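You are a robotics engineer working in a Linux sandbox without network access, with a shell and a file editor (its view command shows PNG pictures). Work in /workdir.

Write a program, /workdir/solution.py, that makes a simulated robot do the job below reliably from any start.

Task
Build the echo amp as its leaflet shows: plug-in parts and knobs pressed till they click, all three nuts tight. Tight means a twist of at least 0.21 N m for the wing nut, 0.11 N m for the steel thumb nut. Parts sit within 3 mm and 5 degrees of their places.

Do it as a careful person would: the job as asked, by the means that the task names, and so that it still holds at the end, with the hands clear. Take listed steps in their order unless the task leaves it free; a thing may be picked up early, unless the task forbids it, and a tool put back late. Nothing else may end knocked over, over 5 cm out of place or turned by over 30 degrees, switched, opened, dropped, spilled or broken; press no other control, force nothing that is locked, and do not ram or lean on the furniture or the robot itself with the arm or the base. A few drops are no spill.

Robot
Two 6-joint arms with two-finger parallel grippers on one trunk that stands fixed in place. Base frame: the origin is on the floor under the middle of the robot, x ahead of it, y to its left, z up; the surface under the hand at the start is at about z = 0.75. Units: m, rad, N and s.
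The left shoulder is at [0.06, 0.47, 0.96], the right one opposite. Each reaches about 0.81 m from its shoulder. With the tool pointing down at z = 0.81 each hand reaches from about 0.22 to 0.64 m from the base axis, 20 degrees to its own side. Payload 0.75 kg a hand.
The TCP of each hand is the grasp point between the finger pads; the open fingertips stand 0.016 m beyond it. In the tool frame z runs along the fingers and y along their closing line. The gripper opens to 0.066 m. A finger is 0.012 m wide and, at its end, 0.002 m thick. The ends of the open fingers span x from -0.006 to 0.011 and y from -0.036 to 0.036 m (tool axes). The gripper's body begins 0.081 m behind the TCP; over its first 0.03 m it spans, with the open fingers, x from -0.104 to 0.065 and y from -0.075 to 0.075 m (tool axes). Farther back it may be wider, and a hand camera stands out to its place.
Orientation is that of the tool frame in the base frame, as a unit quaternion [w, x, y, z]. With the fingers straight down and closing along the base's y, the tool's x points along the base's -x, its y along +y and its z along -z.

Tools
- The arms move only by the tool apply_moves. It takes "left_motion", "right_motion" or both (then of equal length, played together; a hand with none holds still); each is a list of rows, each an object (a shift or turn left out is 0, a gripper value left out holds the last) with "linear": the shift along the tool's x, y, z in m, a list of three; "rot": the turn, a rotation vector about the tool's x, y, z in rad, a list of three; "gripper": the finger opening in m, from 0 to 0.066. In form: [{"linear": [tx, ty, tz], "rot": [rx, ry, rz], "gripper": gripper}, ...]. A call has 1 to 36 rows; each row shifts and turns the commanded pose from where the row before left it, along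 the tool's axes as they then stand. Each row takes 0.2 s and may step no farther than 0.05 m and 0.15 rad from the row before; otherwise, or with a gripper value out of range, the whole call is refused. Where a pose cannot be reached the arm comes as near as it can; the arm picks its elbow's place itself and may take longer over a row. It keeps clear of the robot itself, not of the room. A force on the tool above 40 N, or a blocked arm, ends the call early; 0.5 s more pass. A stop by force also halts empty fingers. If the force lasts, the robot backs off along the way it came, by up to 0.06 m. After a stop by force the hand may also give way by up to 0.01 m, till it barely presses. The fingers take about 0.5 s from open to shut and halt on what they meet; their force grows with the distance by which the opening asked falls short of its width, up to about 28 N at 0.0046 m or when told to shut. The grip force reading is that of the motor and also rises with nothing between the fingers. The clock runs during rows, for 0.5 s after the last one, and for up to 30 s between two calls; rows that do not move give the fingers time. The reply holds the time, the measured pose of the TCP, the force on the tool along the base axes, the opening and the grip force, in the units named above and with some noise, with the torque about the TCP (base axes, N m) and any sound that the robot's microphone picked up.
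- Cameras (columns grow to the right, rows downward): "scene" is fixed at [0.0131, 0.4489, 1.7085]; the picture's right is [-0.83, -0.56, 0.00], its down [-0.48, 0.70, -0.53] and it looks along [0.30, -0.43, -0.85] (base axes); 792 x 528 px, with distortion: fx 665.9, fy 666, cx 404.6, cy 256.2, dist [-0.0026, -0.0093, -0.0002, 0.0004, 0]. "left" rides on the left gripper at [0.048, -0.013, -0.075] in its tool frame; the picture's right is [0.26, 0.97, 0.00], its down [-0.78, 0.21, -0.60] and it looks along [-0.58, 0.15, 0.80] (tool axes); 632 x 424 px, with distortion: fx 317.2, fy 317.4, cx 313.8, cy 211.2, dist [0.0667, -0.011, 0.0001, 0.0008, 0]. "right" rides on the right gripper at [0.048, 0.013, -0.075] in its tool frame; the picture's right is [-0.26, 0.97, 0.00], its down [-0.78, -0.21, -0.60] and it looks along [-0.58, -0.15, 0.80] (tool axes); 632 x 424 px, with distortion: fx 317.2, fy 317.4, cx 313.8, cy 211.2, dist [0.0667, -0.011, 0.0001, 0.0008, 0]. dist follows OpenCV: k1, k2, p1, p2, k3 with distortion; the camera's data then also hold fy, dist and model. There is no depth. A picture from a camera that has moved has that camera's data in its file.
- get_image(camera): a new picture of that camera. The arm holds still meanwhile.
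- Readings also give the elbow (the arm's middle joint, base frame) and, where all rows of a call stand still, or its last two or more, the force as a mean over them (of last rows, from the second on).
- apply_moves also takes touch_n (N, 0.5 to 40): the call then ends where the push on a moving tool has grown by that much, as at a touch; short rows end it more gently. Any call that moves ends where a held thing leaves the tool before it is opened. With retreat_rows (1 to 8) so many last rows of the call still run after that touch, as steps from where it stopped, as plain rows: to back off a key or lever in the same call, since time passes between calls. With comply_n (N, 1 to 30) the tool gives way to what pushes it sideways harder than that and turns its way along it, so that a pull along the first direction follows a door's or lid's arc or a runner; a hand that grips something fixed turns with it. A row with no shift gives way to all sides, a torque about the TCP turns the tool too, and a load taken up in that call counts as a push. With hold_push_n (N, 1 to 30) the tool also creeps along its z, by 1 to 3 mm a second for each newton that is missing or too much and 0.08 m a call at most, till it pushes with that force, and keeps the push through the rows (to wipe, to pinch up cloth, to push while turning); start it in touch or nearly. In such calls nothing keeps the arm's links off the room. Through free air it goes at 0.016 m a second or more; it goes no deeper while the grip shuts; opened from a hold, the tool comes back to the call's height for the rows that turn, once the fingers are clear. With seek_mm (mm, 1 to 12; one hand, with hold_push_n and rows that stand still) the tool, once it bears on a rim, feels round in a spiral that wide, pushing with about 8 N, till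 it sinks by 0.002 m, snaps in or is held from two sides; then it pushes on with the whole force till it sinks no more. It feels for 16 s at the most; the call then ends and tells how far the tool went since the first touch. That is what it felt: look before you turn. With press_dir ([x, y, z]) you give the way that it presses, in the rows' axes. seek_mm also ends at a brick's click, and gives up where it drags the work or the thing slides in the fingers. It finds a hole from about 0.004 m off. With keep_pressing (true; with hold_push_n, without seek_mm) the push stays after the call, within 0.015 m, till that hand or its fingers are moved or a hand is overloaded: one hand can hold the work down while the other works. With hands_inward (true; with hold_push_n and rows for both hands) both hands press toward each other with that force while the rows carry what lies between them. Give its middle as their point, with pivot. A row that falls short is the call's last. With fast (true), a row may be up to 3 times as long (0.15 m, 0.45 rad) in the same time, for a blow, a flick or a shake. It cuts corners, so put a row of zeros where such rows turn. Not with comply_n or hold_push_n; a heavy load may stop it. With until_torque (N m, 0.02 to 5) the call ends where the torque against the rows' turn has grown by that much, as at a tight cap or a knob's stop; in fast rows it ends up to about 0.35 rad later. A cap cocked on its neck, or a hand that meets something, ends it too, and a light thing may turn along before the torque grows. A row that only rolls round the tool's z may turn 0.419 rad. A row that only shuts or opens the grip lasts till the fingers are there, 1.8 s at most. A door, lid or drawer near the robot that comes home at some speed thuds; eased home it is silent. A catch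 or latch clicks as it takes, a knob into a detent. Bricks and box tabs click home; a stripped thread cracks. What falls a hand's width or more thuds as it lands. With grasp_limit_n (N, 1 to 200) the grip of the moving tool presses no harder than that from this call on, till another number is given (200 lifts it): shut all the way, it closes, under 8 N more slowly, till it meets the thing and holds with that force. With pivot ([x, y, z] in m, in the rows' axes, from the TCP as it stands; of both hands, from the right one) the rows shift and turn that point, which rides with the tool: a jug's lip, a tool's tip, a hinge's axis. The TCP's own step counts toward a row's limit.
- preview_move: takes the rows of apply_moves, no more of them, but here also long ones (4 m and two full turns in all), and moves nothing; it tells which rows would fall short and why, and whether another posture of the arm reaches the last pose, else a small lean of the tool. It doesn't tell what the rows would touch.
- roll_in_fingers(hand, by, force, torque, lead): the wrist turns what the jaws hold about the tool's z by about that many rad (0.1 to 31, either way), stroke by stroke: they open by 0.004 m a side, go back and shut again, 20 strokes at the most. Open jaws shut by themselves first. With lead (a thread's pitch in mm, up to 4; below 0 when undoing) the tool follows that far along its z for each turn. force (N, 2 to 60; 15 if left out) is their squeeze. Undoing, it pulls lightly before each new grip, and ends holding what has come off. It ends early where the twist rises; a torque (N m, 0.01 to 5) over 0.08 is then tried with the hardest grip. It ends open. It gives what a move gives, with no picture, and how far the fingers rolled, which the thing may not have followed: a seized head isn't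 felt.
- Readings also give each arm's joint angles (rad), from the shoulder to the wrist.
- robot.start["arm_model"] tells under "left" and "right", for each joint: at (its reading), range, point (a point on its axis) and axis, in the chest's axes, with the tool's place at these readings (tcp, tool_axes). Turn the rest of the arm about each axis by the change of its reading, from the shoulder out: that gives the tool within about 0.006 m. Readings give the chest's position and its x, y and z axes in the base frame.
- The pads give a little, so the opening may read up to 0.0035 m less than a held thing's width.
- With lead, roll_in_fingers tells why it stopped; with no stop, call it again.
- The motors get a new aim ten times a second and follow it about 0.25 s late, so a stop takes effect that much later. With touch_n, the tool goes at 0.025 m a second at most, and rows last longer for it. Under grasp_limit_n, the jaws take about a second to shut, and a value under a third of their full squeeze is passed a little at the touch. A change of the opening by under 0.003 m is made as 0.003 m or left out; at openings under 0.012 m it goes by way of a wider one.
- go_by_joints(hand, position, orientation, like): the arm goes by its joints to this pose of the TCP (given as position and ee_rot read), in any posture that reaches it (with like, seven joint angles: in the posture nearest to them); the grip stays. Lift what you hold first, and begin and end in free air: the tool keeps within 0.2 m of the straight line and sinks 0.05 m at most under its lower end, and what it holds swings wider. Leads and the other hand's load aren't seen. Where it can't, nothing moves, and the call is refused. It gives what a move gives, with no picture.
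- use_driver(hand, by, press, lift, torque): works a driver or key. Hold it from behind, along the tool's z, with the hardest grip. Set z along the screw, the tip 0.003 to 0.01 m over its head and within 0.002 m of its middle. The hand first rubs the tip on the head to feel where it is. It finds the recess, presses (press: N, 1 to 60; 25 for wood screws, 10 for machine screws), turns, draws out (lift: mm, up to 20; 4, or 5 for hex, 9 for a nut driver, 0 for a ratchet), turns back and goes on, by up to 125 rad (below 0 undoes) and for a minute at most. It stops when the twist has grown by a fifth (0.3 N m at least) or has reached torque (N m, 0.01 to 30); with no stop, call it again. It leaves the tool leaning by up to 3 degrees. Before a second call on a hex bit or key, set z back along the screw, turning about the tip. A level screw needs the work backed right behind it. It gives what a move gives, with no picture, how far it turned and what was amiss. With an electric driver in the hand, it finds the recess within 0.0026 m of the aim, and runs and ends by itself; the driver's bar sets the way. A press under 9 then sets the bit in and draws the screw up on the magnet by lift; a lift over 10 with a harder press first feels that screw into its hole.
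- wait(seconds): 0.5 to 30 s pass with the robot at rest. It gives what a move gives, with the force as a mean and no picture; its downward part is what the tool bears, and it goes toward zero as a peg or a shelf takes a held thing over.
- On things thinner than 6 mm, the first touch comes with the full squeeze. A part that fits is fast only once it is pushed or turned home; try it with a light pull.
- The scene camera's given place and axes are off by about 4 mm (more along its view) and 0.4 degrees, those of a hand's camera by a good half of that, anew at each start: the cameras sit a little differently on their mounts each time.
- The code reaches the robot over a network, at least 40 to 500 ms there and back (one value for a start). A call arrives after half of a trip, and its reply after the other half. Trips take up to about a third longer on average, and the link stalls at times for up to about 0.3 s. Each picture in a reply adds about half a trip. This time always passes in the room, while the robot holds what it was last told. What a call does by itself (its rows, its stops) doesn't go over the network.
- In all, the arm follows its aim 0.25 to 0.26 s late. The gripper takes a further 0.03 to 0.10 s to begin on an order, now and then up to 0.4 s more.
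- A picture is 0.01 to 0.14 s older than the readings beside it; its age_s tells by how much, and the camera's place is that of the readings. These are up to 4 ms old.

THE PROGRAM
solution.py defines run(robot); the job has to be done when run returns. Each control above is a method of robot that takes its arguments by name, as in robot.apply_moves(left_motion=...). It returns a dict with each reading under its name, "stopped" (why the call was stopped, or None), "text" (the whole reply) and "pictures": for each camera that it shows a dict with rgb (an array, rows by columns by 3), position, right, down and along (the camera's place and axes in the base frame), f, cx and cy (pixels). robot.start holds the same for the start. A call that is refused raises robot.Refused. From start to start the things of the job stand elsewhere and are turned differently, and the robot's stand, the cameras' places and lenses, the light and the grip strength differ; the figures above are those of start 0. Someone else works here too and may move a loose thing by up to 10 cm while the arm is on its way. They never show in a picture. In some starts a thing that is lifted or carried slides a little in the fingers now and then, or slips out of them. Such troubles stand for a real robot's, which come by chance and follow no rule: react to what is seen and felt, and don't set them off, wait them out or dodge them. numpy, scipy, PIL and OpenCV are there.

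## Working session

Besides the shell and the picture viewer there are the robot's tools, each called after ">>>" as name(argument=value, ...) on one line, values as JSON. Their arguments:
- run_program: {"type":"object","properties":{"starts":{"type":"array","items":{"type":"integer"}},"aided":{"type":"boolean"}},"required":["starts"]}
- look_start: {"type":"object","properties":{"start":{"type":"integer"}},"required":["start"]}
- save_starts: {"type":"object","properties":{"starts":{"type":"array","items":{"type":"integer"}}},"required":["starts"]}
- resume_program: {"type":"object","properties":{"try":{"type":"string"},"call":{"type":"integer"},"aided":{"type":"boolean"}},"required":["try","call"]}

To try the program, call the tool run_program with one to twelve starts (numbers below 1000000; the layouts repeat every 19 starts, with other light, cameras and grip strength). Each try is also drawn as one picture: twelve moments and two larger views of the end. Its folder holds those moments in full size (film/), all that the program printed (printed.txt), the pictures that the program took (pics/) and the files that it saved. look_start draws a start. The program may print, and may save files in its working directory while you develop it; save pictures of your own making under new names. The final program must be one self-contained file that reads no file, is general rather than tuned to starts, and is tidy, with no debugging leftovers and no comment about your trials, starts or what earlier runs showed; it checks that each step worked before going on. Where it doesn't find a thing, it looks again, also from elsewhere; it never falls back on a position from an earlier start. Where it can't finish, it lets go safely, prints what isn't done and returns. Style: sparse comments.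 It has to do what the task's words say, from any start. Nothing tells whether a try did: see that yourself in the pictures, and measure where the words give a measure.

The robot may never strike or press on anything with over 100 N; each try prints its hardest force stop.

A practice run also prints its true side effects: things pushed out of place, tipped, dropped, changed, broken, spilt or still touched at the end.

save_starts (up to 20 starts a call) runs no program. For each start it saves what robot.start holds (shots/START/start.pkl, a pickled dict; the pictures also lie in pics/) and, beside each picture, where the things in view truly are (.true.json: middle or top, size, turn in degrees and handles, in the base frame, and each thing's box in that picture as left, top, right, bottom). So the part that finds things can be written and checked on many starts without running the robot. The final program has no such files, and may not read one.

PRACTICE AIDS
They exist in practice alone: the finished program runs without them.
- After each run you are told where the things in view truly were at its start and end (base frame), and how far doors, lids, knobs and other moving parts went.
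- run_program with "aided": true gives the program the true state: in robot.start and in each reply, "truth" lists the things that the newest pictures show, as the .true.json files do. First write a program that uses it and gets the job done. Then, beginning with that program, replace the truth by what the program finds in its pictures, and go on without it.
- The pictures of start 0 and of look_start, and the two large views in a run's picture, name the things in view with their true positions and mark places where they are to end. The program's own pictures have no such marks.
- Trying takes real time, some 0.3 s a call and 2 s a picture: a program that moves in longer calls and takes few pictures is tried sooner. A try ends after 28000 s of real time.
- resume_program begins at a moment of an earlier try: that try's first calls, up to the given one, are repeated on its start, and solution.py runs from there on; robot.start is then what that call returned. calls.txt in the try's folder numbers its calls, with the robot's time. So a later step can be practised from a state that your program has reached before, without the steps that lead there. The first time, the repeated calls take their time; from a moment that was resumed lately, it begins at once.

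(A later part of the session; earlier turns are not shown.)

>>> run_program(starts=[0])

```text
start 0: the program ran to its end; ended at 14 s after 14 calls; force stops 0; side effects: none; picture: runs/002_start0/film.png
truly, at the start (base frame, m): amplifier chassis middle [0.466, -0.03, 0.786], turned -88.0 degrees; ring transformer middle [0.346, 0.15, 0.763], turned -51.0 degrees; clamp disc middle [0.307, -0.032, 0.754], turned -39.0 degrees; main board middle [0.513, -0.228, 0.764], turned -90.0 degrees; tone board middle [0.512, -0.314, 0.772], turned 0.0 degrees; amplifier hood middle [0.488, 0.214, 0.795], turned 89.0 degrees; wing nut middle [0.394, 0.392, 0.757], turned -120.0 degrees; capacitor middle [0.454, -0.504, 0.758], turned 93.0 degrees; capacitor middle [0.373, -0.202, 0.758], turned 28.0 degrees; heat sink middle [0.578, -0.266, 0.757], turned -21.0 degrees; relay middle [0.313, -0.348, 0.758], turned 6.0 degrees; blue player module middle [0.311, -0.207, 0.769], turned -108.0 degrees; red radio module middle [0.297, -0.25, 0.769], turned -108.0 degrees; flat fuse middle [0.597, -0.384, 0.753], turned 28.0 degrees; steel thumb nut middle [0.325, -0.513, 0.755], turned -107.0 degrees; steel thumb nut middle [0.387, -0.346, 0.755], turned -18.0 degrees
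truly, at the end (base frame, m): amplifier chassis middle [0.466, -0.03, 0.786], turned -88.0 degrees; ring transformer middle [0.346, 0.15, 0.763], turned -51.0 degrees; clamp disc middle [0.307, -0.032, 0.754], turned -39.0 degrees; main board middle [0.513, -0.228, 0.764], turned -90.0 degrees; tone board middle [0.512, -0.314, 0.772], turned 0.0 degrees; amplifier hood middle [0.488, 0.214, 0.795], turned 89.0 degrees; wing nut middle [0.394, 0.392, 0.757], turned -120.0 degrees; capacitor middle [0.454, -0.504, 0.758], turned 93.0 degrees; capacitor middle [0.373, -0.202, 0.758], turned 28.0 degrees; heat sink middle [0.578, -0.266, 0.757], turned -21.0 degrees; relay middle [0.313, -0.348, 0.758], turned 6.0 degrees; blue player module middle [0.311, -0.207, 0.769], turned -108.0 degrees; red radio module middle [0.297, -0.25, 0.769], turned -108.0 degrees; flat fuse middle [0.597, -0.384, 0.753], turned 28.0 degrees; steel thumb nut middle [0.325, -0.513, 0.755], turned -107.0 degrees; steel thumb nut middle [0.387, -0.346, 0.755], turned -18.0 degrees
/workdir/runs/002_start0 ['Refused', 'start']
right err [ 0.5  0.5 -2.2] [-0.11  0.34 -0.11] None [] 1.8 [9.6, 4.2, 1.8]
time: 1.8
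left_position: [0.3375, 0.1025, 1.0368]
left_ee_rot: [-0.005, 0.002, 1.0, 0.008]
left_contact_force: [-3.5, 3.8, -3.3]
left_torque: [-0.2, -0.2, -0.01]
left_finger_gap: 0.066
left_gripper_force: 0.1
left_joint angles: [0.923, 0.374, 0.0, 1.133, 0.0, 1.655, 0.92]
left_elbow: [0.159, 0.338, 1.2169]
right_position: [0.3505, -0.3495, 0.9978]
right_ee_rot: [-0.003, 0.001, 1.0, -0.001]
right_contact_force: [9.6, 4.2, 1.8]
right_torque: [-0.15, 0.13, 0.02]
right_finger_gap: 0.066
right_gripper_force: 0.1
right_joint angles: [0.393, -0.119, 0.0, 1.916, 0.002, 1.353, 0.394]
right_elbow: [0.0819, -0.461, 1.2649]
right joints allow a turn about the tool's z of: [2.618, -3.316]
chest position: [-0.0001, -0.0001, 0.96]
chest axes: [[1.0, 0.0, 0.0], [0.0, 1.0, 0.0], [0.0, 0.0, 1.0]]
left err [-2.2 -1.9  4.8] [-0.32  0.23  0.39] None [] 4.1 [-2.7, 3.1, 1.5]
left err [-0.7  0.3 -2.8] [ 0.4  -0.09 -0.45] None [] 5.8 [-14.7, 15.4, -2.5]
left err [ 1.5 87.8 -2.5] [ 0.08 -0.06 -0.2 ] None [] 6.9 [-5.2, 7.3, 0.1]
left err [19.9 85.5 64.6] [ 0.12 -0.06 -0.31] None [] 8.0 [-2.7, 7.0, 0.9]
left err [ -1.3   1.8 -18.5] [ 0.98  1.06 -0.07] None [] 9.5 [14.8, -19.6, -5.0]
left err [-0.7 -1.6  4.7] [-0.53 -0.11  0.57] None [] 11.3 [9.9, -11.0, -4.0]
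taken dict_keys(['stopped', 'text', 'taken', 'pictures'])
left err [ 0.4 -0.5  2.2] [-0.46 -1.26 -0.8 ] None [] 13.7 [7.6, -8.1, -0.2]
```

```bash
cd /workdir; ls runs/002_start0 runs/002_start0/pics runs/002_start0/film; cat runs/002_start0/calls.txt | cut -c1-200; python3 -c "
import cv2,numpy as np,glob
f=sorted(glob.glob('runs/002_start0/pics/*left.png'))[-6:]
ims=[cv2.imread(x)[::-1,::-1] for x in f]
cv2.imwrite('/tmp/a.png',np.vstack([np.hstack(ims[i:i+2]) for i in (0,2,4)]))
"
```

```text
runs/002_start0:
calls.txt
film
film.png
pics
printed.txt
solution.py

runs/002_start0/film:
00_0s.png
01_0s.png
02_6s.png
03_6s.png
04_6s.png
05_6s.png
06_11s.png
07_11s.png
08_11s.png
09_11s.png
10_14s.png
11_14s.png

runs/002_start0/pics:
000_left.json
000_left.png
000_right.json
000_right.png
000_scene.json
000_scene.png
003_left.json
003_left.png
006_left.json
006_left.png
008_left.json
008_left.png
010_left.json
010_left.png
012_left.json
012_left.png
015_left.json
015_left.png
1 1.8 s apply_moves
2 4.1 s apply_moves
3 4.2 s get_image
4 5.8 s apply_moves
5 5.9 s get_image
6 6.9 s apply_moves
7 7.0 s get_image
8 8.0 s apply_moves
9 8.2 s get_image
10 9.5 s apply_moves
11 9.7 s get_image
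12 11.3 s apply_moves
13 11.4 s get_image
14 13.7 s apply_moves
```

View /tmp/a.png

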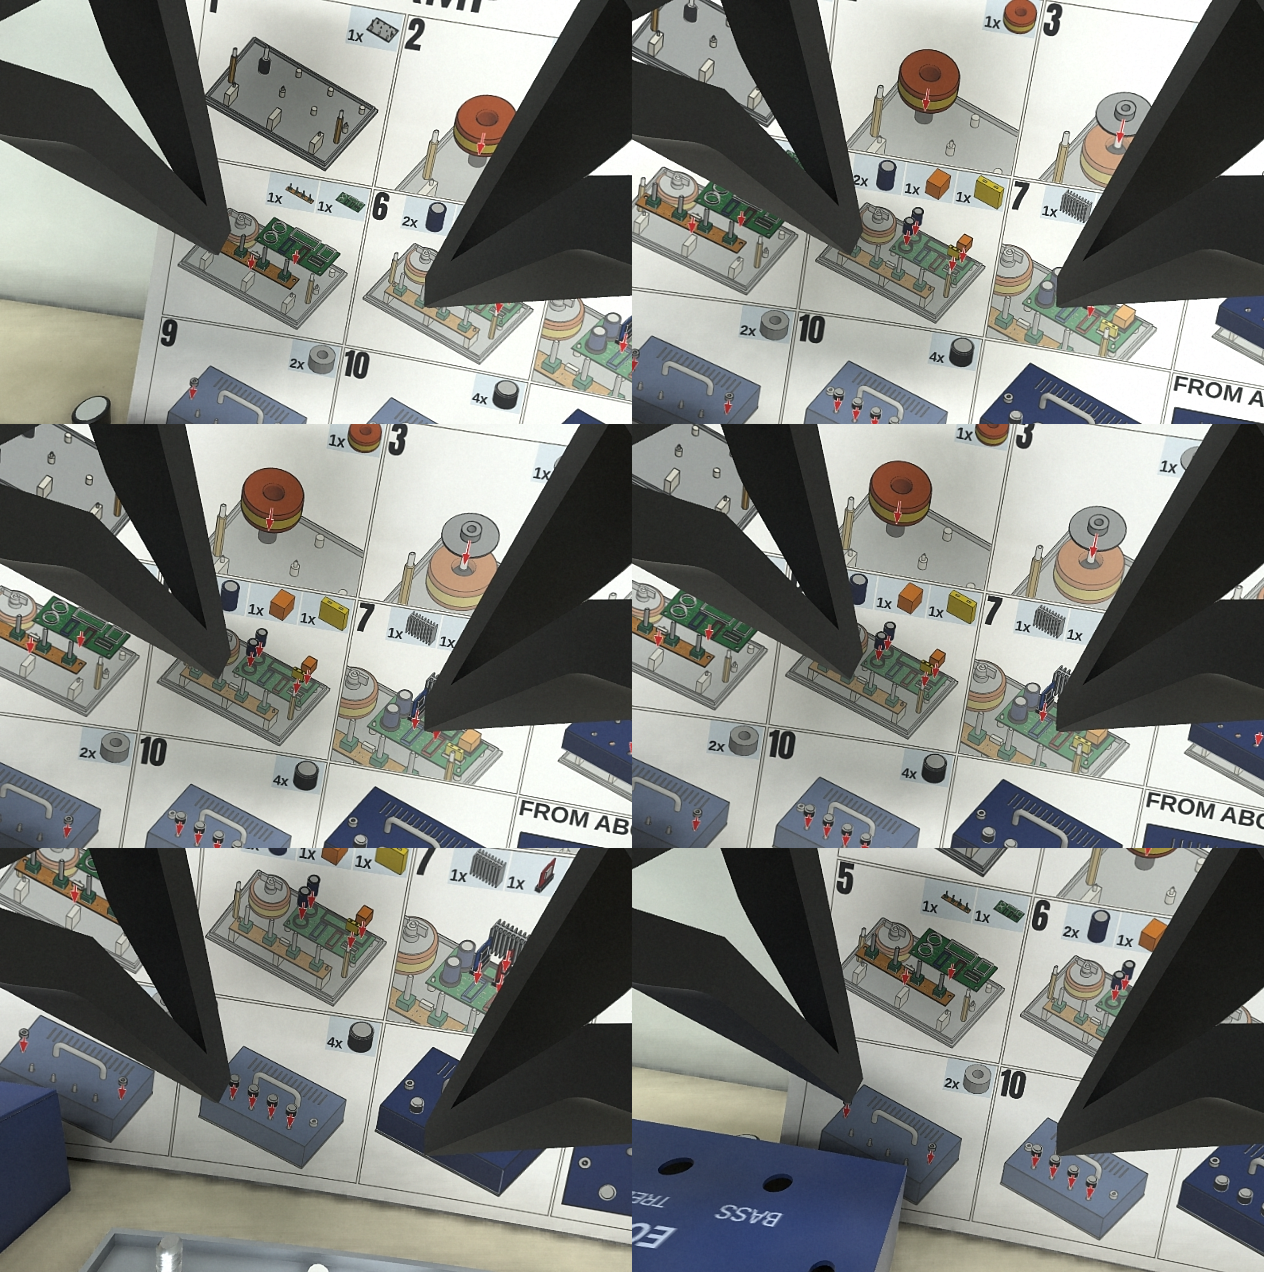

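View /workdir/runs/002_start0/film.png

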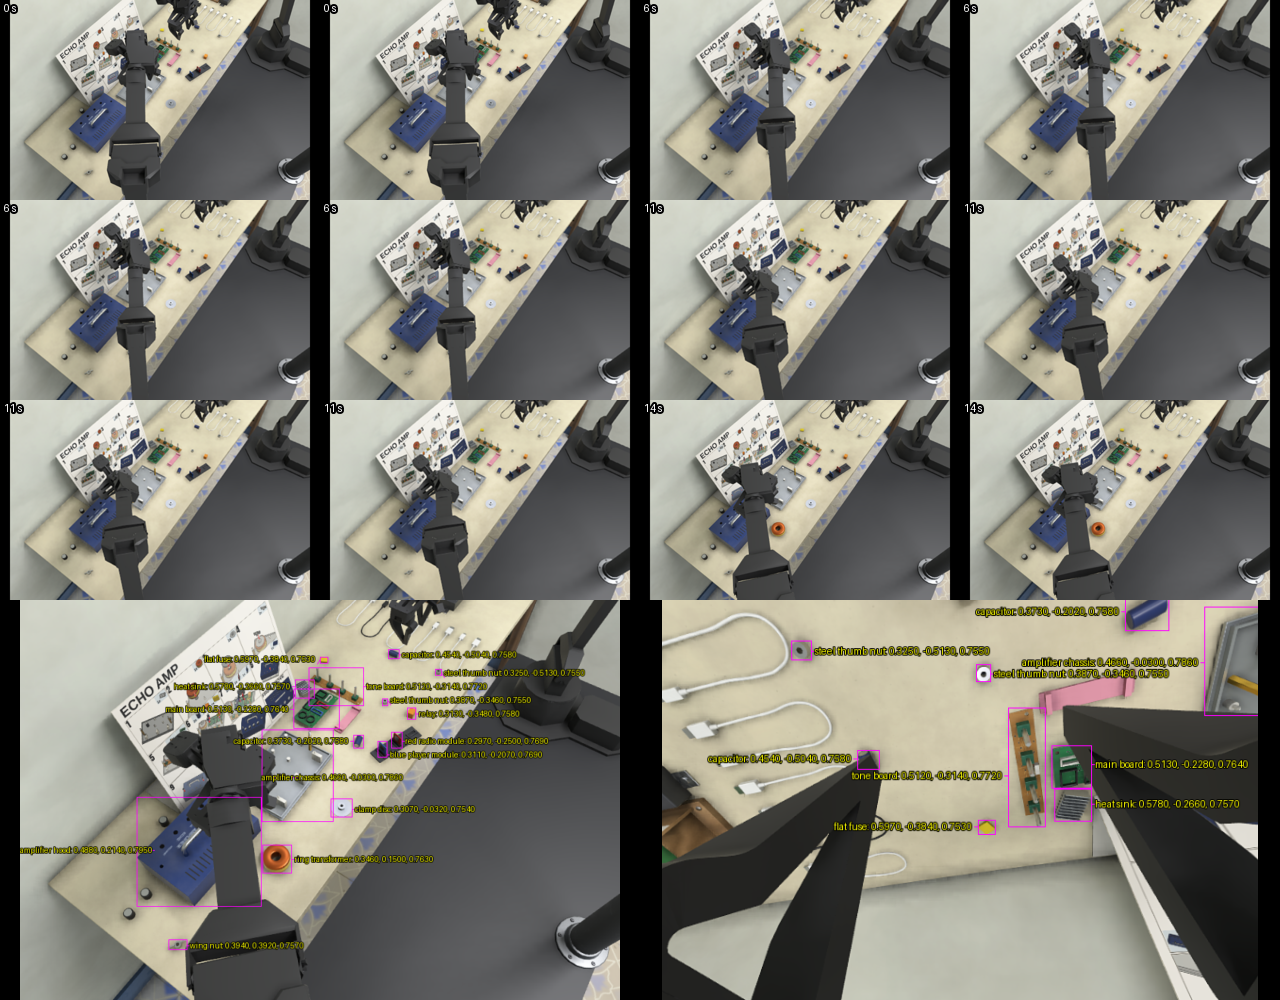

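```bash
cd /workdir/dev && cat > kin.py <<'EOF'
import numpy as np, time
from scipy.spatial.transform import Rotation as Ro
np.set_printoptions(precision=4,suppress=True,linewidth=160)
def q2R(q): return Ro.from_quat([q[1],q[2],q[3],q[0]]).as_matrix()
def R2q(R):
    q=Ro.from_matrix(R).as_quat(); return [q[3],q[0],q[1],q[2]]
def rv(v): return Ro.from_rotvec(v).as_matrix()
def lg(R): return Ro.from_matrix(R).as_rotvec()
Rx=lambda a: rv([np.radians(a),0,0]); Ry=lambda a: rv([0,np.radians(a),0]); Rz=lambda a: rv([0,0,np.radians(a)])
DOWN=np.array([[-1,0,0],[0,1,0],[0,0,-1.]])
class Dev:
    def __init__(s,robot):
        s.robot=robot; s.r=robot.start; s.log=[]
        s.cmd={h:s.pose(h) for h in('left','right')}
    def pose(s,h): return np.array(s.r[h+'_position']), q2R(s.r[h+'_ee_rot'])
    def go(s,h,p,R,g=None,step=0.03,quiet=True,**kw):
        p0,R0=s.pose(h)
        w=lg(R0.T@R); d=np.array(p)-p0
        n=int(max(1,np.ceil(np.linalg.norm(d)/step),np.ceil(np.linalg.norm(w)/0.14)))
        rows=[];Rc=R0
        for i in range(n):
            row={'linear':list(Rc.T@d/n),'rot':list(w/n)}
            if g is not None: row['gripper']=g
            rows.append(row); Rc=Rc@rv(w/n)
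        r=s.r=s.robot.apply_moves(**{h+'_motion':rows},**kw)
        p1,R1=s.pose(h)
        if not quiet or r['stopped'] or np.linalg.norm(p1-p)>0.012:
            print(h,'err',np.round((p1-p)*1000,1),np.round(np.degrees(lg(R1@R.T)),2),r['stopped'],r['time'],r[h+'_contact_force'])
        return r
    def pic(s,h,tag=''):
        r=s.robot.get_image(camera=h)
        s.log.append(dict(tag=tag,hand=h,pic=r['pictures'][h],read={k:v for k,v in s.r.items() if k!='pictures'}))
        return r['pictures'][h]
    def save(s):
        import pickle; pickle.dump(s.log,open('log.pkl','wb'))
CAM={'left':(np.array([0.048,-0.013,-0.075]),np.array([-0.58,0.15,0.80])),'right':(np.array([0.048,0.013,-0.075]),np.array([-0.58,-0.15,0.80]))}
def viewpose(h,target,dist,R,up=0.25):
    c,a=CAM[h]
    dn=np.array([-0.78,0.21 if h=='left' else -0.21,-0.6])
    a=a-up*dn; a=a/np.linalg.norm(a)
    return np.array(target)-R@(c+a*dist)
EOF
cd .. && cat > solution.py <<'EOF'
import sys; sys.path.insert(0,'/workdir/dev')
from kin import *
def run(robot):
    d=Dev(robot); t0=time.time()
    for dx in [0,0,0,0.002,0.002,0.002,0.002,0.002,-0.002,-0.002,-0.002,-0.002,-0.002,0,0]:
        r=d.r=robot.apply_moves(right_motion=[{'linear':[dx,0,0]}])
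        print(dx,r['right_position'],r['right_contact_force'],r['right_joint angles'])
    print(time.time()-t0)
    d.go('left',[0.33,0.25,1.0],DOWN)
    h='right'
    def look(h,tg,dist,yaw,tilt,tag,up=0.3):
        R=Rz(yaw)@Ry(tilt)@DOWN
        p=viewpose(h,tg,dist,R,up)
        d.go(h,p,R); d.pic(h,tag)
    look(h,[0.513,-0.228,0.765],0.14,15,10,'main')
    look(h,[0.513,-0.228,0.765],0.13,15,-20,'main')
    look(h,[0.513,-0.228,0.765],0.13,75,-10,'main')
    look(h,[0.513,-0.228,0.765],0.13,-45,-10,'main')
    look(h,[0.512,-0.314,0.772],0.17,-70,0,'tone')
    look(h,[0.578,-0.266,0.757],0.13,-30,-10,'sink')
    look(h,[0.597,-0.384,0.753],0.115,30,-15,'fuse')
    look(h,[0.454,-0.504,0.758],0.115,60,-15,'cap')
    look(h,[0.454,-0.504,0.758],0.115,-60,-15,'cap')
    look(h,[0.387,-0.346,0.755],0.115,0,-15,'nut')
    look(h,[0.313,-0.348,0.758],0.115,0,-15,'relay')
    look(h,[0.303,-0.23,0.765],0.13,0,-15,'mods')
    look(h,[0.303,-0.23,0.765],0.13,90,-25,'mods')
    look(h,[0.303,-0.23,0.765],0.13,-90,-15,'mods')
    d.go(h,[0.33,-0.2,0.93],DOWN)
    look(h,[0.466,-0.03,0.76],0.22,15,0,'chassis')
    look(h,[0.466,-0.03,0.76],0.22,60,-20,'chassis')
    d.go(h,[0.3,-0.3,0.95],DOWN)
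    h='left'
    look(h,[0.466,-0.0,0.76],0.2,-60,-20,'chassis')
    look(h,[0.307,-0.032,0.754],0.13,-60,-20,'disc')
    look(h,[0.346,0.15,0.763],0.14,-30,-20,'ring')
    d.go(h,[0.35,0.2,0.95],DOWN)
    look(h,[0.488,0.214,0.81],0.23,-15,0,'hood')
    d.go(h,[0.35,0.38,0.93],DOWN)
    look(h,[0.394,0.392,0.757],0.115,0,-20,'wing')
    look(h,[0.394,0.392,0.757],0.115,-60,-20,'wing')
    look(h,[0.5,0.39,0.757],0.13,-15,-10,'knob')
    d.go(h,[0.35,0.38,0.93],DOWN)
    print(time.time()-t0); d.save()
EOF
```

```text
(no output)
```

>>> run_program(starts=[0])

```text
start 0: the program ran to its end; ended at 83 s after 67 calls; force stops 1, the hardest at 40 N; side effects: none; picture: runs/003_start0/film.png
truly, at the start (base frame, m): amplifier chassis middle [0.466, -0.03, 0.786], turned -88.0 degrees; ring transformer middle [0.346, 0.15, 0.763], turned -51.0 degrees; clamp disc middle [0.307, -0.032, 0.754], turned -39.0 degrees; main board middle [0.513, -0.228, 0.764], turned -90.0 degrees; tone board middle [0.512, -0.314, 0.772], turned 0.0 degrees; amplifier hood middle [0.488, 0.214, 0.795], turned 89.0 degrees; wing nut middle [0.394, 0.392, 0.757], turned -120.0 degrees; capacitor middle [0.454, -0.504, 0.758], turned 93.0 degrees; capacitor middle [0.373, -0.202, 0.758], turned 28.0 degrees; heat sink middle [0.578, -0.266, 0.757], turned -21.0 degrees; relay middle [0.313, -0.348, 0.758], turned 6.0 degrees; blue player module middle [0.311, -0.207, 0.769], turned -108.0 degrees; red radio module middle [0.297, -0.25, 0.769], turned -108.0 degrees; flat fuse middle [0.597, -0.384, 0.753], turned 28.0 degrees; steel thumb nut middle [0.325, -0.513, 0.755], turned -107.0 degrees; steel thumb nut middle [0.387, -0.346, 0.755], turned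 -18.0 degrees
truly, at the end (base frame, m): amplifier chassis middle [0.466, -0.03, 0.786], turned -88.0 degrees; ring transformer middle [0.346, 0.15, 0.763], turned -51.0 degrees; clamp disc middle [0.307, -0.032, 0.754], turned -39.0 degrees; main board middle [0.513, -0.228, 0.764], turned -90.0 degrees; tone board middle [0.57, -0.39, 0.772], turned -33.0 degrees; amplifier hood middle [0.488, 0.214, 0.795], turned 89.0 degrees; capacitor middle [0.454, -0.504, 0.758], turned 93.0 degrees; capacitor middle [0.373, -0.202, 0.758], turned 28.0 degrees; heat sink middle [0.578, -0.266, 0.757], turned -21.0 degrees; relay middle [0.313, -0.348, 0.758], turned 6.0 degrees; blue player module middle [0.311, -0.207, 0.769], turned -108.0 degrees; red radio module middle [0.297, -0.25, 0.769], turned -108.0 degrees; flat fuse middle [0.644, -0.432, 0.753], turned 57.0 degrees; steel thumb nut middle [0.325, -0.513, 0.755], turned -107.0 degrees; steel thumb nut middle [0.387, -0.346, 0.755], turned -18.0 degrees; amplifier knob middle [0.514, 0.354, 0.758], turned -56.0 degrees
0 [0.3674, -0.1969, 1.013] [0.0, -0.4, -0.7] [0.726, 0.194, 0.0, 1.478, 0.0, 1.487, 0.721]
0 [0.3674, -0.1969, 1.013] [-0.6, -0.9, -0.8] [0.726, 0.194, 0.0, 1.478, 0.0, 1.487, 0.721]
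0 [0.3674, -0.1969, 1.013] [0.0, -0.1, -1.0] [0.726, 0.194, 0.0, 1.478, 0.0, 1.487, 0.721]
0.002 [0.3674, -0.1969, 1.013] [3.1, 3.2, 2.8] [0.726, 0.194, 0.0, 1.478, 0.0, 1.487, 0.723]
0.002 [0.3656, -0.1968, 1.0116] [7.7, 7.0, 3.7] [0.73, 0.194, 0.0, 1.484, 0.0, 1.487, 0.726]
0.002 [0.3639, -0.1963, 1.0103] [9.5, 9.4, 2.5] [0.733, 0.194, 0.0, 1.489, 0.0, 1.487, 0.73]
0.002 [0.3607, -0.1968, 1.0094] [11.7, 9.5, 3.7] [0.738, 0.187, 0.0, 1.499, 0.0, 1.485, 0.733]
0.002 [0.3587, -0.1966, 1.0078] [10.8, 9.4, 2.4] [0.742, 0.183, 0.0, 1.51, 0.0, 1.48, 0.738]
-0.002 [0.3586, -0.1966, 1.0078] [4.9, 4.2, -1.9] [0.742, 0.183, 0.0, 1.51, 0.0, 1.48, 0.738]
-0.002 [0.3591, -0.1971, 1.008] [-2.8, -2.4, -4.0] [0.74, 0.183, 0.0, 1.51, 0.0, 1.48, 0.735]
-0.002 [0.3598, -0.1974, 1.0085] [-5.1, -4.4, -4.8] [0.738, 0.183, 0.0, 1.508, 0.0, 1.48, 0.733]
-0.002 [0.3634, -0.197, 1.0135] [-8.6, -7.5, -5.1] [0.733, 0.183, 0.0, 1.492, 0.0, 1.485, 0.728]
-0.002 [0.3658, -0.1981, 1.0129] [-8.8, -8.1, -5.2] [0.728, 0.188, 0.0, 1.487, 0.0, 1.485, 0.723]
0 [0.3662, -0.1979, 1.0134] [-8.7, -6.6, -4.2] [0.728, 0.188, 0.0, 1.484, 0.0, 1.487, 0.723]
0 [0.3663, -0.1977, 1.0132] [-7.8, -6.2, -3.2] [0.728, 0.188, 0.0, 1.484, 0.0, 1.487, 0.723]
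4.760535717010498
right err [-8.2 13.  10.3] [-0.43 -0.37 -3.32] stopped in row 9 (right hand): the force on the tool passed its limit at 40 N (the readings are from after the stop); the commanded pose is now the measured one 17.8 [1.0, 1.5, 2.7]
right err [ 0.7 -6.5 10.9] [ 0.24  0.16 -1.44] None 29.8 [-16.7, -9.0, 6.2]
right err [ -27.7  -28.6 -119.4] [ -24.04   -1.39 -146.23] None 52.8 [-6.5, -6.3, 0.8]
right err [-138.5 -194.9  -79.7] [ -24.57   -5.72 -160.08] None 53.7 [-7.0, -6.5, 1.7]
39.93165683746338
```

```bash
cd /workdir; cat > dev/sheet.py <<'EOF'
import cv2,numpy as np,pickle,sys
def sheet(ims,cols,out='/tmp/a.png'):
    ims=list(ims); h=max(i.shape[0] for i in ims); w=max(i.shape[1] for i in ims)
    ims=[np.pad(i,((0,h-i.shape[0]),(0,w-i.shape[1]),(0,0))) for i in ims]
    while len(ims)%cols: ims.append(np.zeros_like(ims[0]))
    cv2.imwrite(out,np.vstack([np.hstack(ims[i:i+cols]) for i in range(0,len(ims),cols)]))
def load(run): return pickle.load(open(f'/workdir/runs/{run}/log.pkl','rb'))
def bgr(e): return np.ascontiguousarray(e['pic']['rgb'][:,:,::-1])
def crop(im,x0,y0,x1,y1,k,flip=False):
    c=cv2.resize(im[y0:y1,x0:x1],None,fx=k,fy=k,interpolation=cv2.INTER_CUBIC)
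    return c[::-1,::-1].copy() if flip else c
def lab(im,t):
    im=im.copy(); cv2.putText(im,str(t),(3,14),0,0.5,(0,0,0),3); cv2.putText(im,str(t),(3,14),0,0.5,(0,255,255),1); return im
EOF
cd dev; python3 -c "
from sheet import *
L=load('003_start0')
sheet([lab(crop(bgr(e),130,0,500,260,2,True),i) for i,e in enumerate(L[:4])],2)
sheet([lab(crop(bgr(e),200,20,430,220,1.6,True),i) for i,e in enumerate(L) if i in (4,5,6,7,8,9,10,11,12,13,17,18,20,21,22)],4,'/tmp/b.png')
"
```

```text
(no output)
```

View /tmp/a.png

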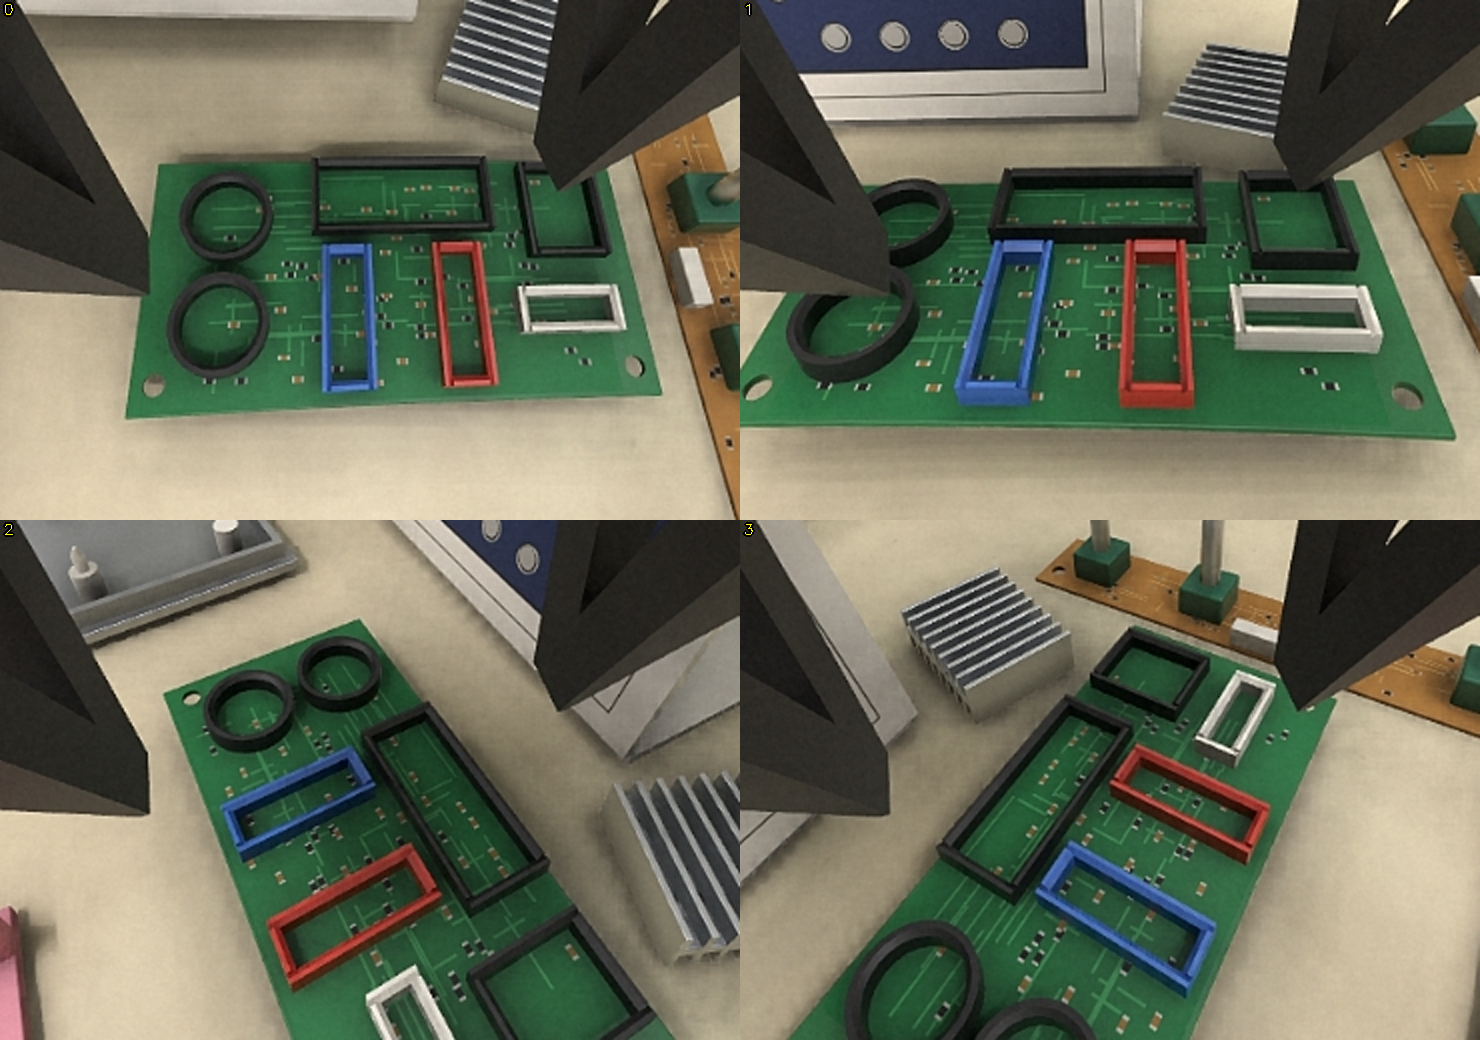

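View /tmp/b.png

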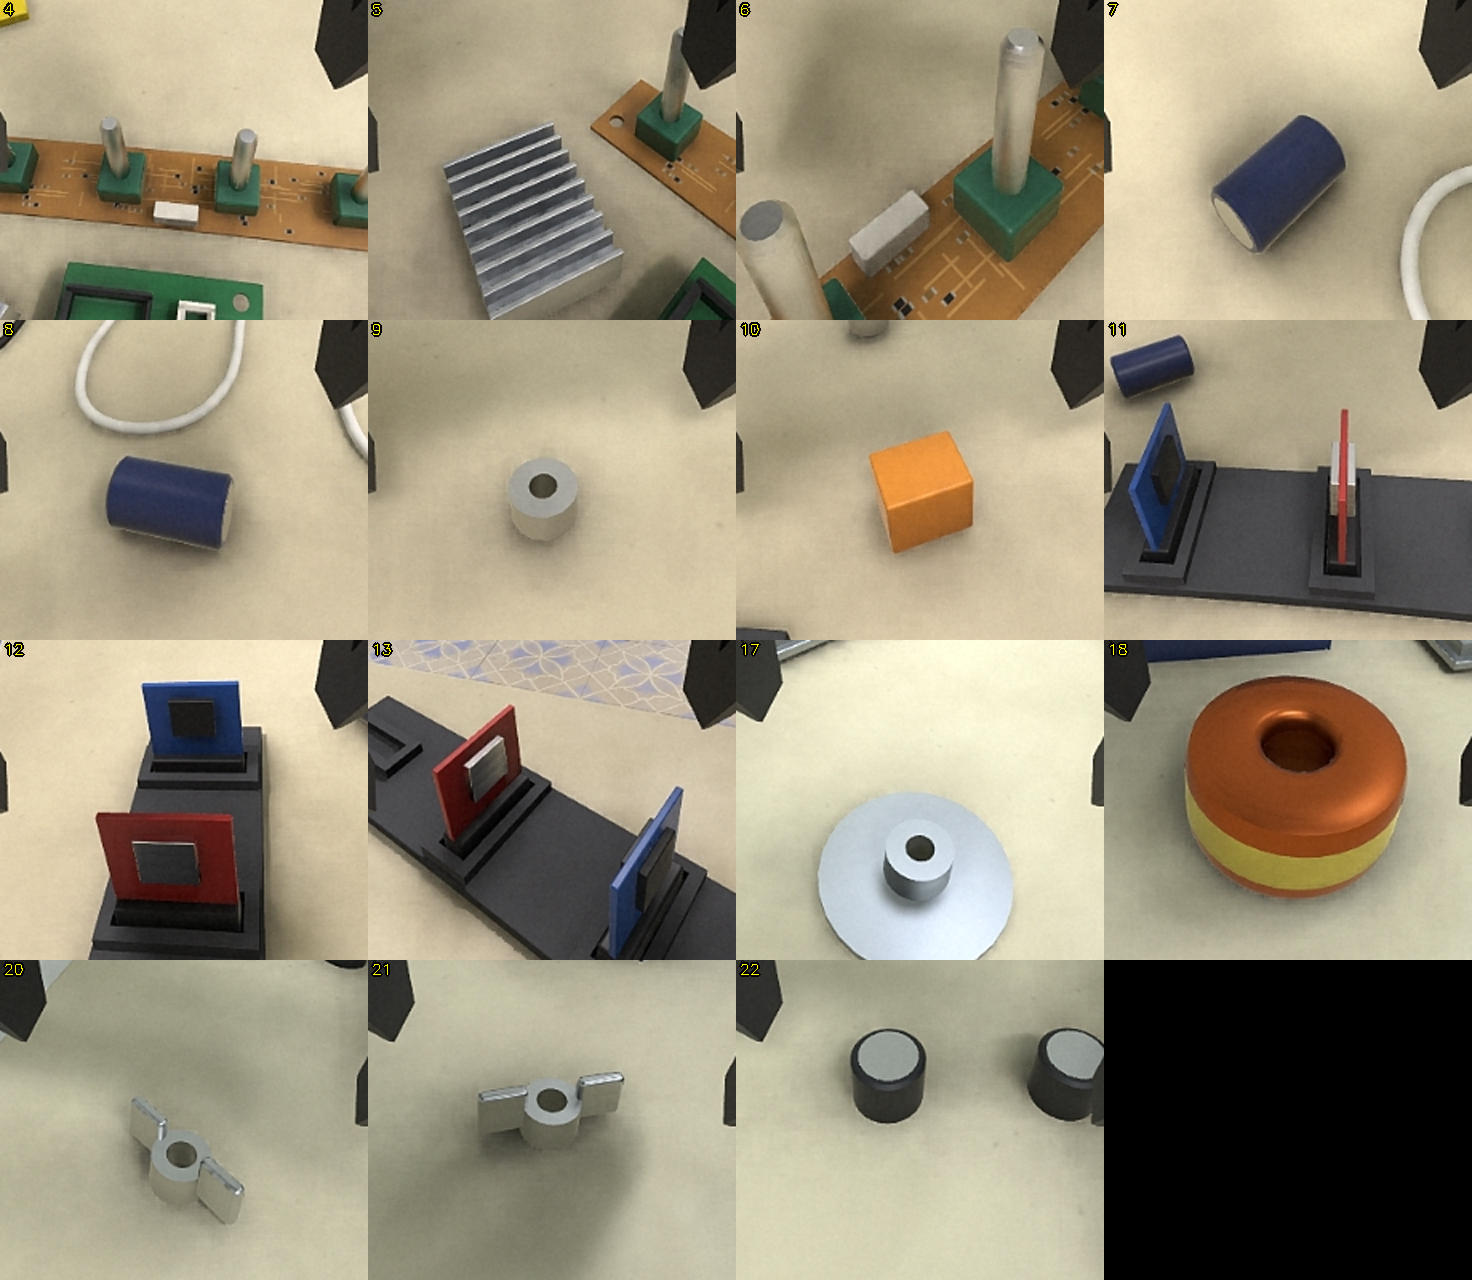

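```bash
cd /workdir/dev; python3 -c "
from sheet import *
L=load('003_start0')
sheet([lab(crop(bgr(e),100,0,540,300,1.7,True),i) for i,e in enumerate(L) if i in (14,15,16,19)],2)
"
```

```text
(no output)
```

View /tmp/a.png

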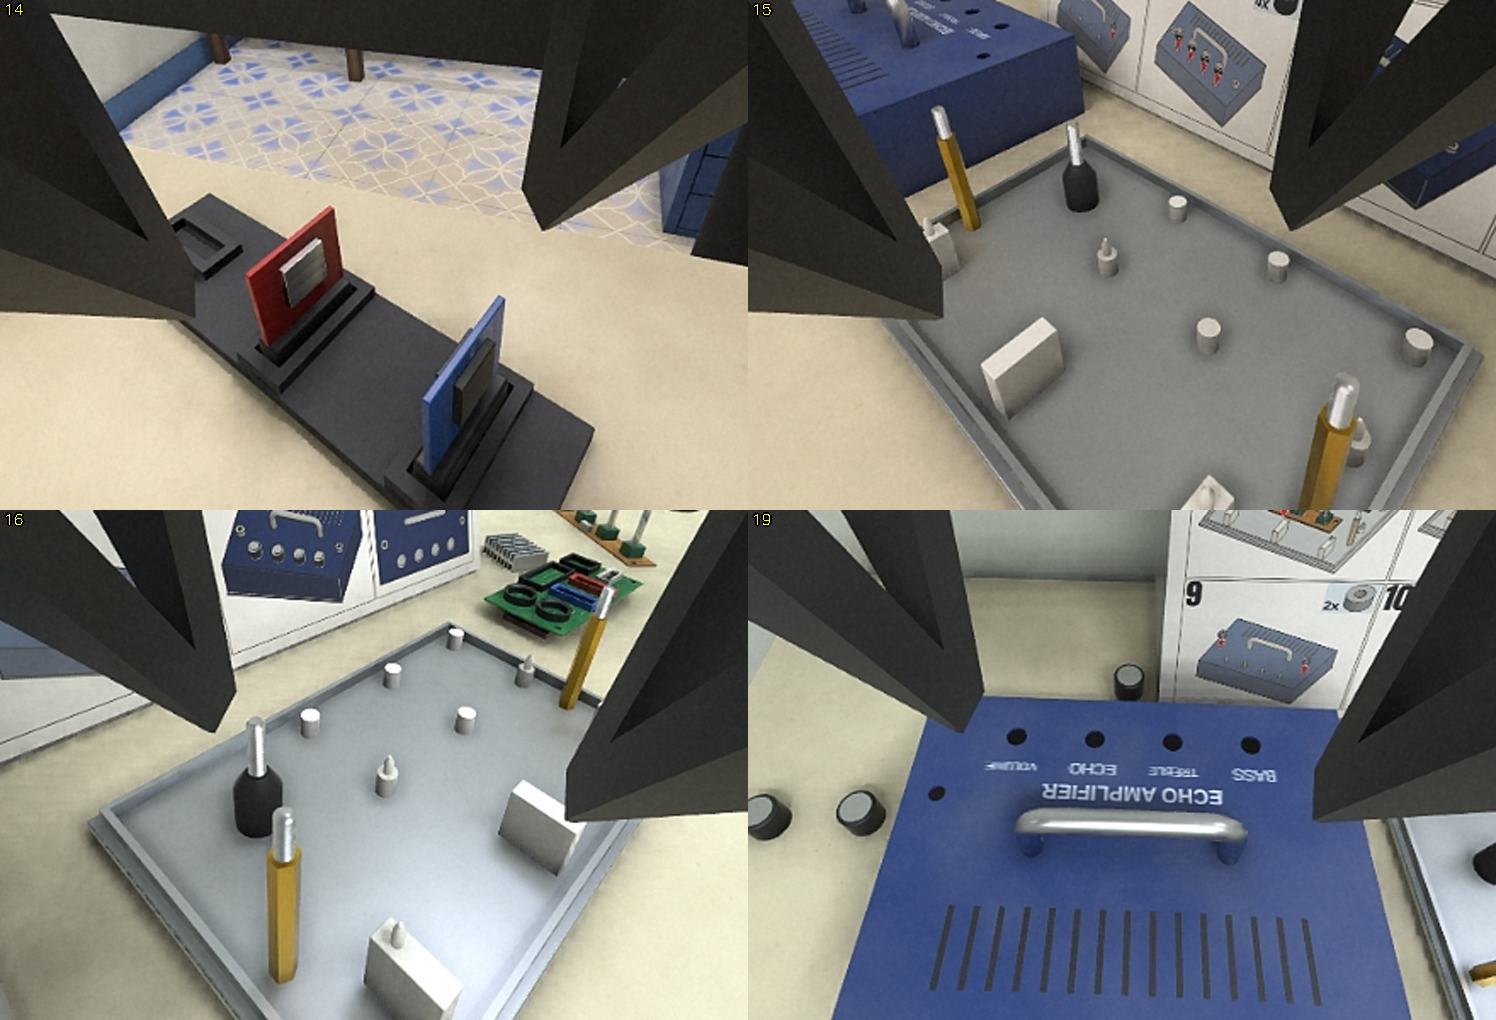

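```bash
cd /workdir; cat > solution.py <<'EOF'
import sys; sys.path.insert(0,'/workdir/dev')
from kin import *
def run(robot):
    d=Dev(robot); t0=time.time()
    d.go('right',[0.35,-0.35,1.0],DOWN)
    R=Rz(-20)@Ry(-40)@DOWN
    for p in [(0.585,0.10,0.89),(0.575,0.03,0.88)]:
        d.go('left',[0.5,p[1],0.95],R); d.go('left',p,R); d.pic('left','leaf')
    d.go('left',[0.45,0.1,0.95],R); d.go('left',[0.35,0.3,1.0],DOWN)
    R=Rz(25)@Ry(-40)@DOWN
    for p in [(0.585,-0.045,0.89),(0.585,-0.14,0.89),(0.59,-0.12,0.96),(0.55,-0.1,0.835)]:
        d.go('right',[0.5,p[1],0.95],R); d.go('right',p,R); d.pic('right','leaf')
    d.go('right',[0.45,-0.2,0.95],R)
    d.save()
EOF
```

```text
(no output)
```

>>> run_program(starts=[0])

```text
start 0: the program ran to its end; ended at 29 s after 22 calls; force stops 0; side effects: none; picture: runs/004_start0/film.png
truly, at the start (base frame, m): amplifier chassis middle [0.466, -0.03, 0.786], turned -88.0 degrees; ring transformer middle [0.346, 0.15, 0.763], turned -51.0 degrees; clamp disc middle [0.307, -0.032, 0.754], turned -39.0 degrees; main board middle [0.513, -0.228, 0.764], turned -90.0 degrees; tone board middle [0.512, -0.314, 0.772], turned 0.0 degrees; amplifier hood middle [0.488, 0.214, 0.795], turned 89.0 degrees; wing nut middle [0.394, 0.392, 0.757], turned -120.0 degrees; capacitor middle [0.454, -0.504, 0.758], turned 93.0 degrees; capacitor middle [0.373, -0.202, 0.758], turned 28.0 degrees; heat sink middle [0.578, -0.266, 0.757], turned -21.0 degrees; relay middle [0.313, -0.348, 0.758], turned 6.0 degrees; blue player module middle [0.311, -0.207, 0.769], turned -108.0 degrees; red radio module middle [0.297, -0.25, 0.769], turned -108.0 degrees; flat fuse middle [0.597, -0.384, 0.753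], turned 28.0 degrees; steel thumb nut middle [0.325, -0.513, 0.755], turned -107.0 degrees; steel thumb nut middle [0.387, -0.346, 0.755], turned -18.0 degrees
truly, at the end (base frame, m): amplifier chassis middle [0.466, -0.03, 0.786], turned -88.0 degrees; ring transformer middle [0.346, 0.15, 0.763], turned -51.0 degrees; clamp disc middle [0.307, -0.032, 0.754], turned -39.0 degrees; main board middle [0.513, -0.228, 0.764], turned -90.0 degrees; tone board middle [0.512, -0.314, 0.772], turned 0.0 degrees; amplifier hood middle [0.488, 0.214, 0.795], turned 89.0 degrees; wing nut middle [0.394, 0.392, 0.757], turned -120.0 degrees; capacitor middle [0.454, -0.504, 0.758], turned 93.0 degrees; capacitor middle [0.373, -0.202, 0.758], turned 28.0 degrees; heat sink middle [0.578, -0.266, 0.757], turned -21.0 degrees; relay middle [0.313, -0.348, 0.758], turned 6.0 degrees; blue player module middle [0.311, -0.207, 0.769], turned -108.0 degrees; red radio module middle [0.297, -0.25, 0.769], turned -108.0 degrees; flat fuse middle [0.597, -0.384, 0.753], turned 28.0 degrees; steel thumb nut middle [0.325, -0.513, 0.755], turned -107.0 degrees; steel thumb nut middle [0.387, -0.346, 0.755], turned -18.0 degrees
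left err [ -0.1   0.2 -21. ] [ 1.27  0.84 -0.56] None 7.3 [1.1, -1.2, -5.9]
left err [ 3.5 -0.6 22.2] [-1.28 -1.13  0.37] None 8.6 [-12.7, 13.7, -0.7]
right err [  5.5  -0.8 -12.6] [-0.18  0.68  0.08] None 19.3 [10.4, 9.8, -2.0]
right err [-4.4 -0.8 11.6] [-0.05 -0.41  0.03] None 20.8 [-11.8, -8.5, 0.8]
right err [-1.4 -6.1 10.9] [-0.   -0.25 -0.19] None 26.9 [-8.0, -7.5, 3.5]
```

```bash
cd /workdir/dev; python3 -c "
from sheet import *
L=load('004_start0')
sheet([lab(crop(bgr(e),190,10,450,270,2,True),i) for i,e in enumerate(L)],3)
"
```

```text
(no output)
```

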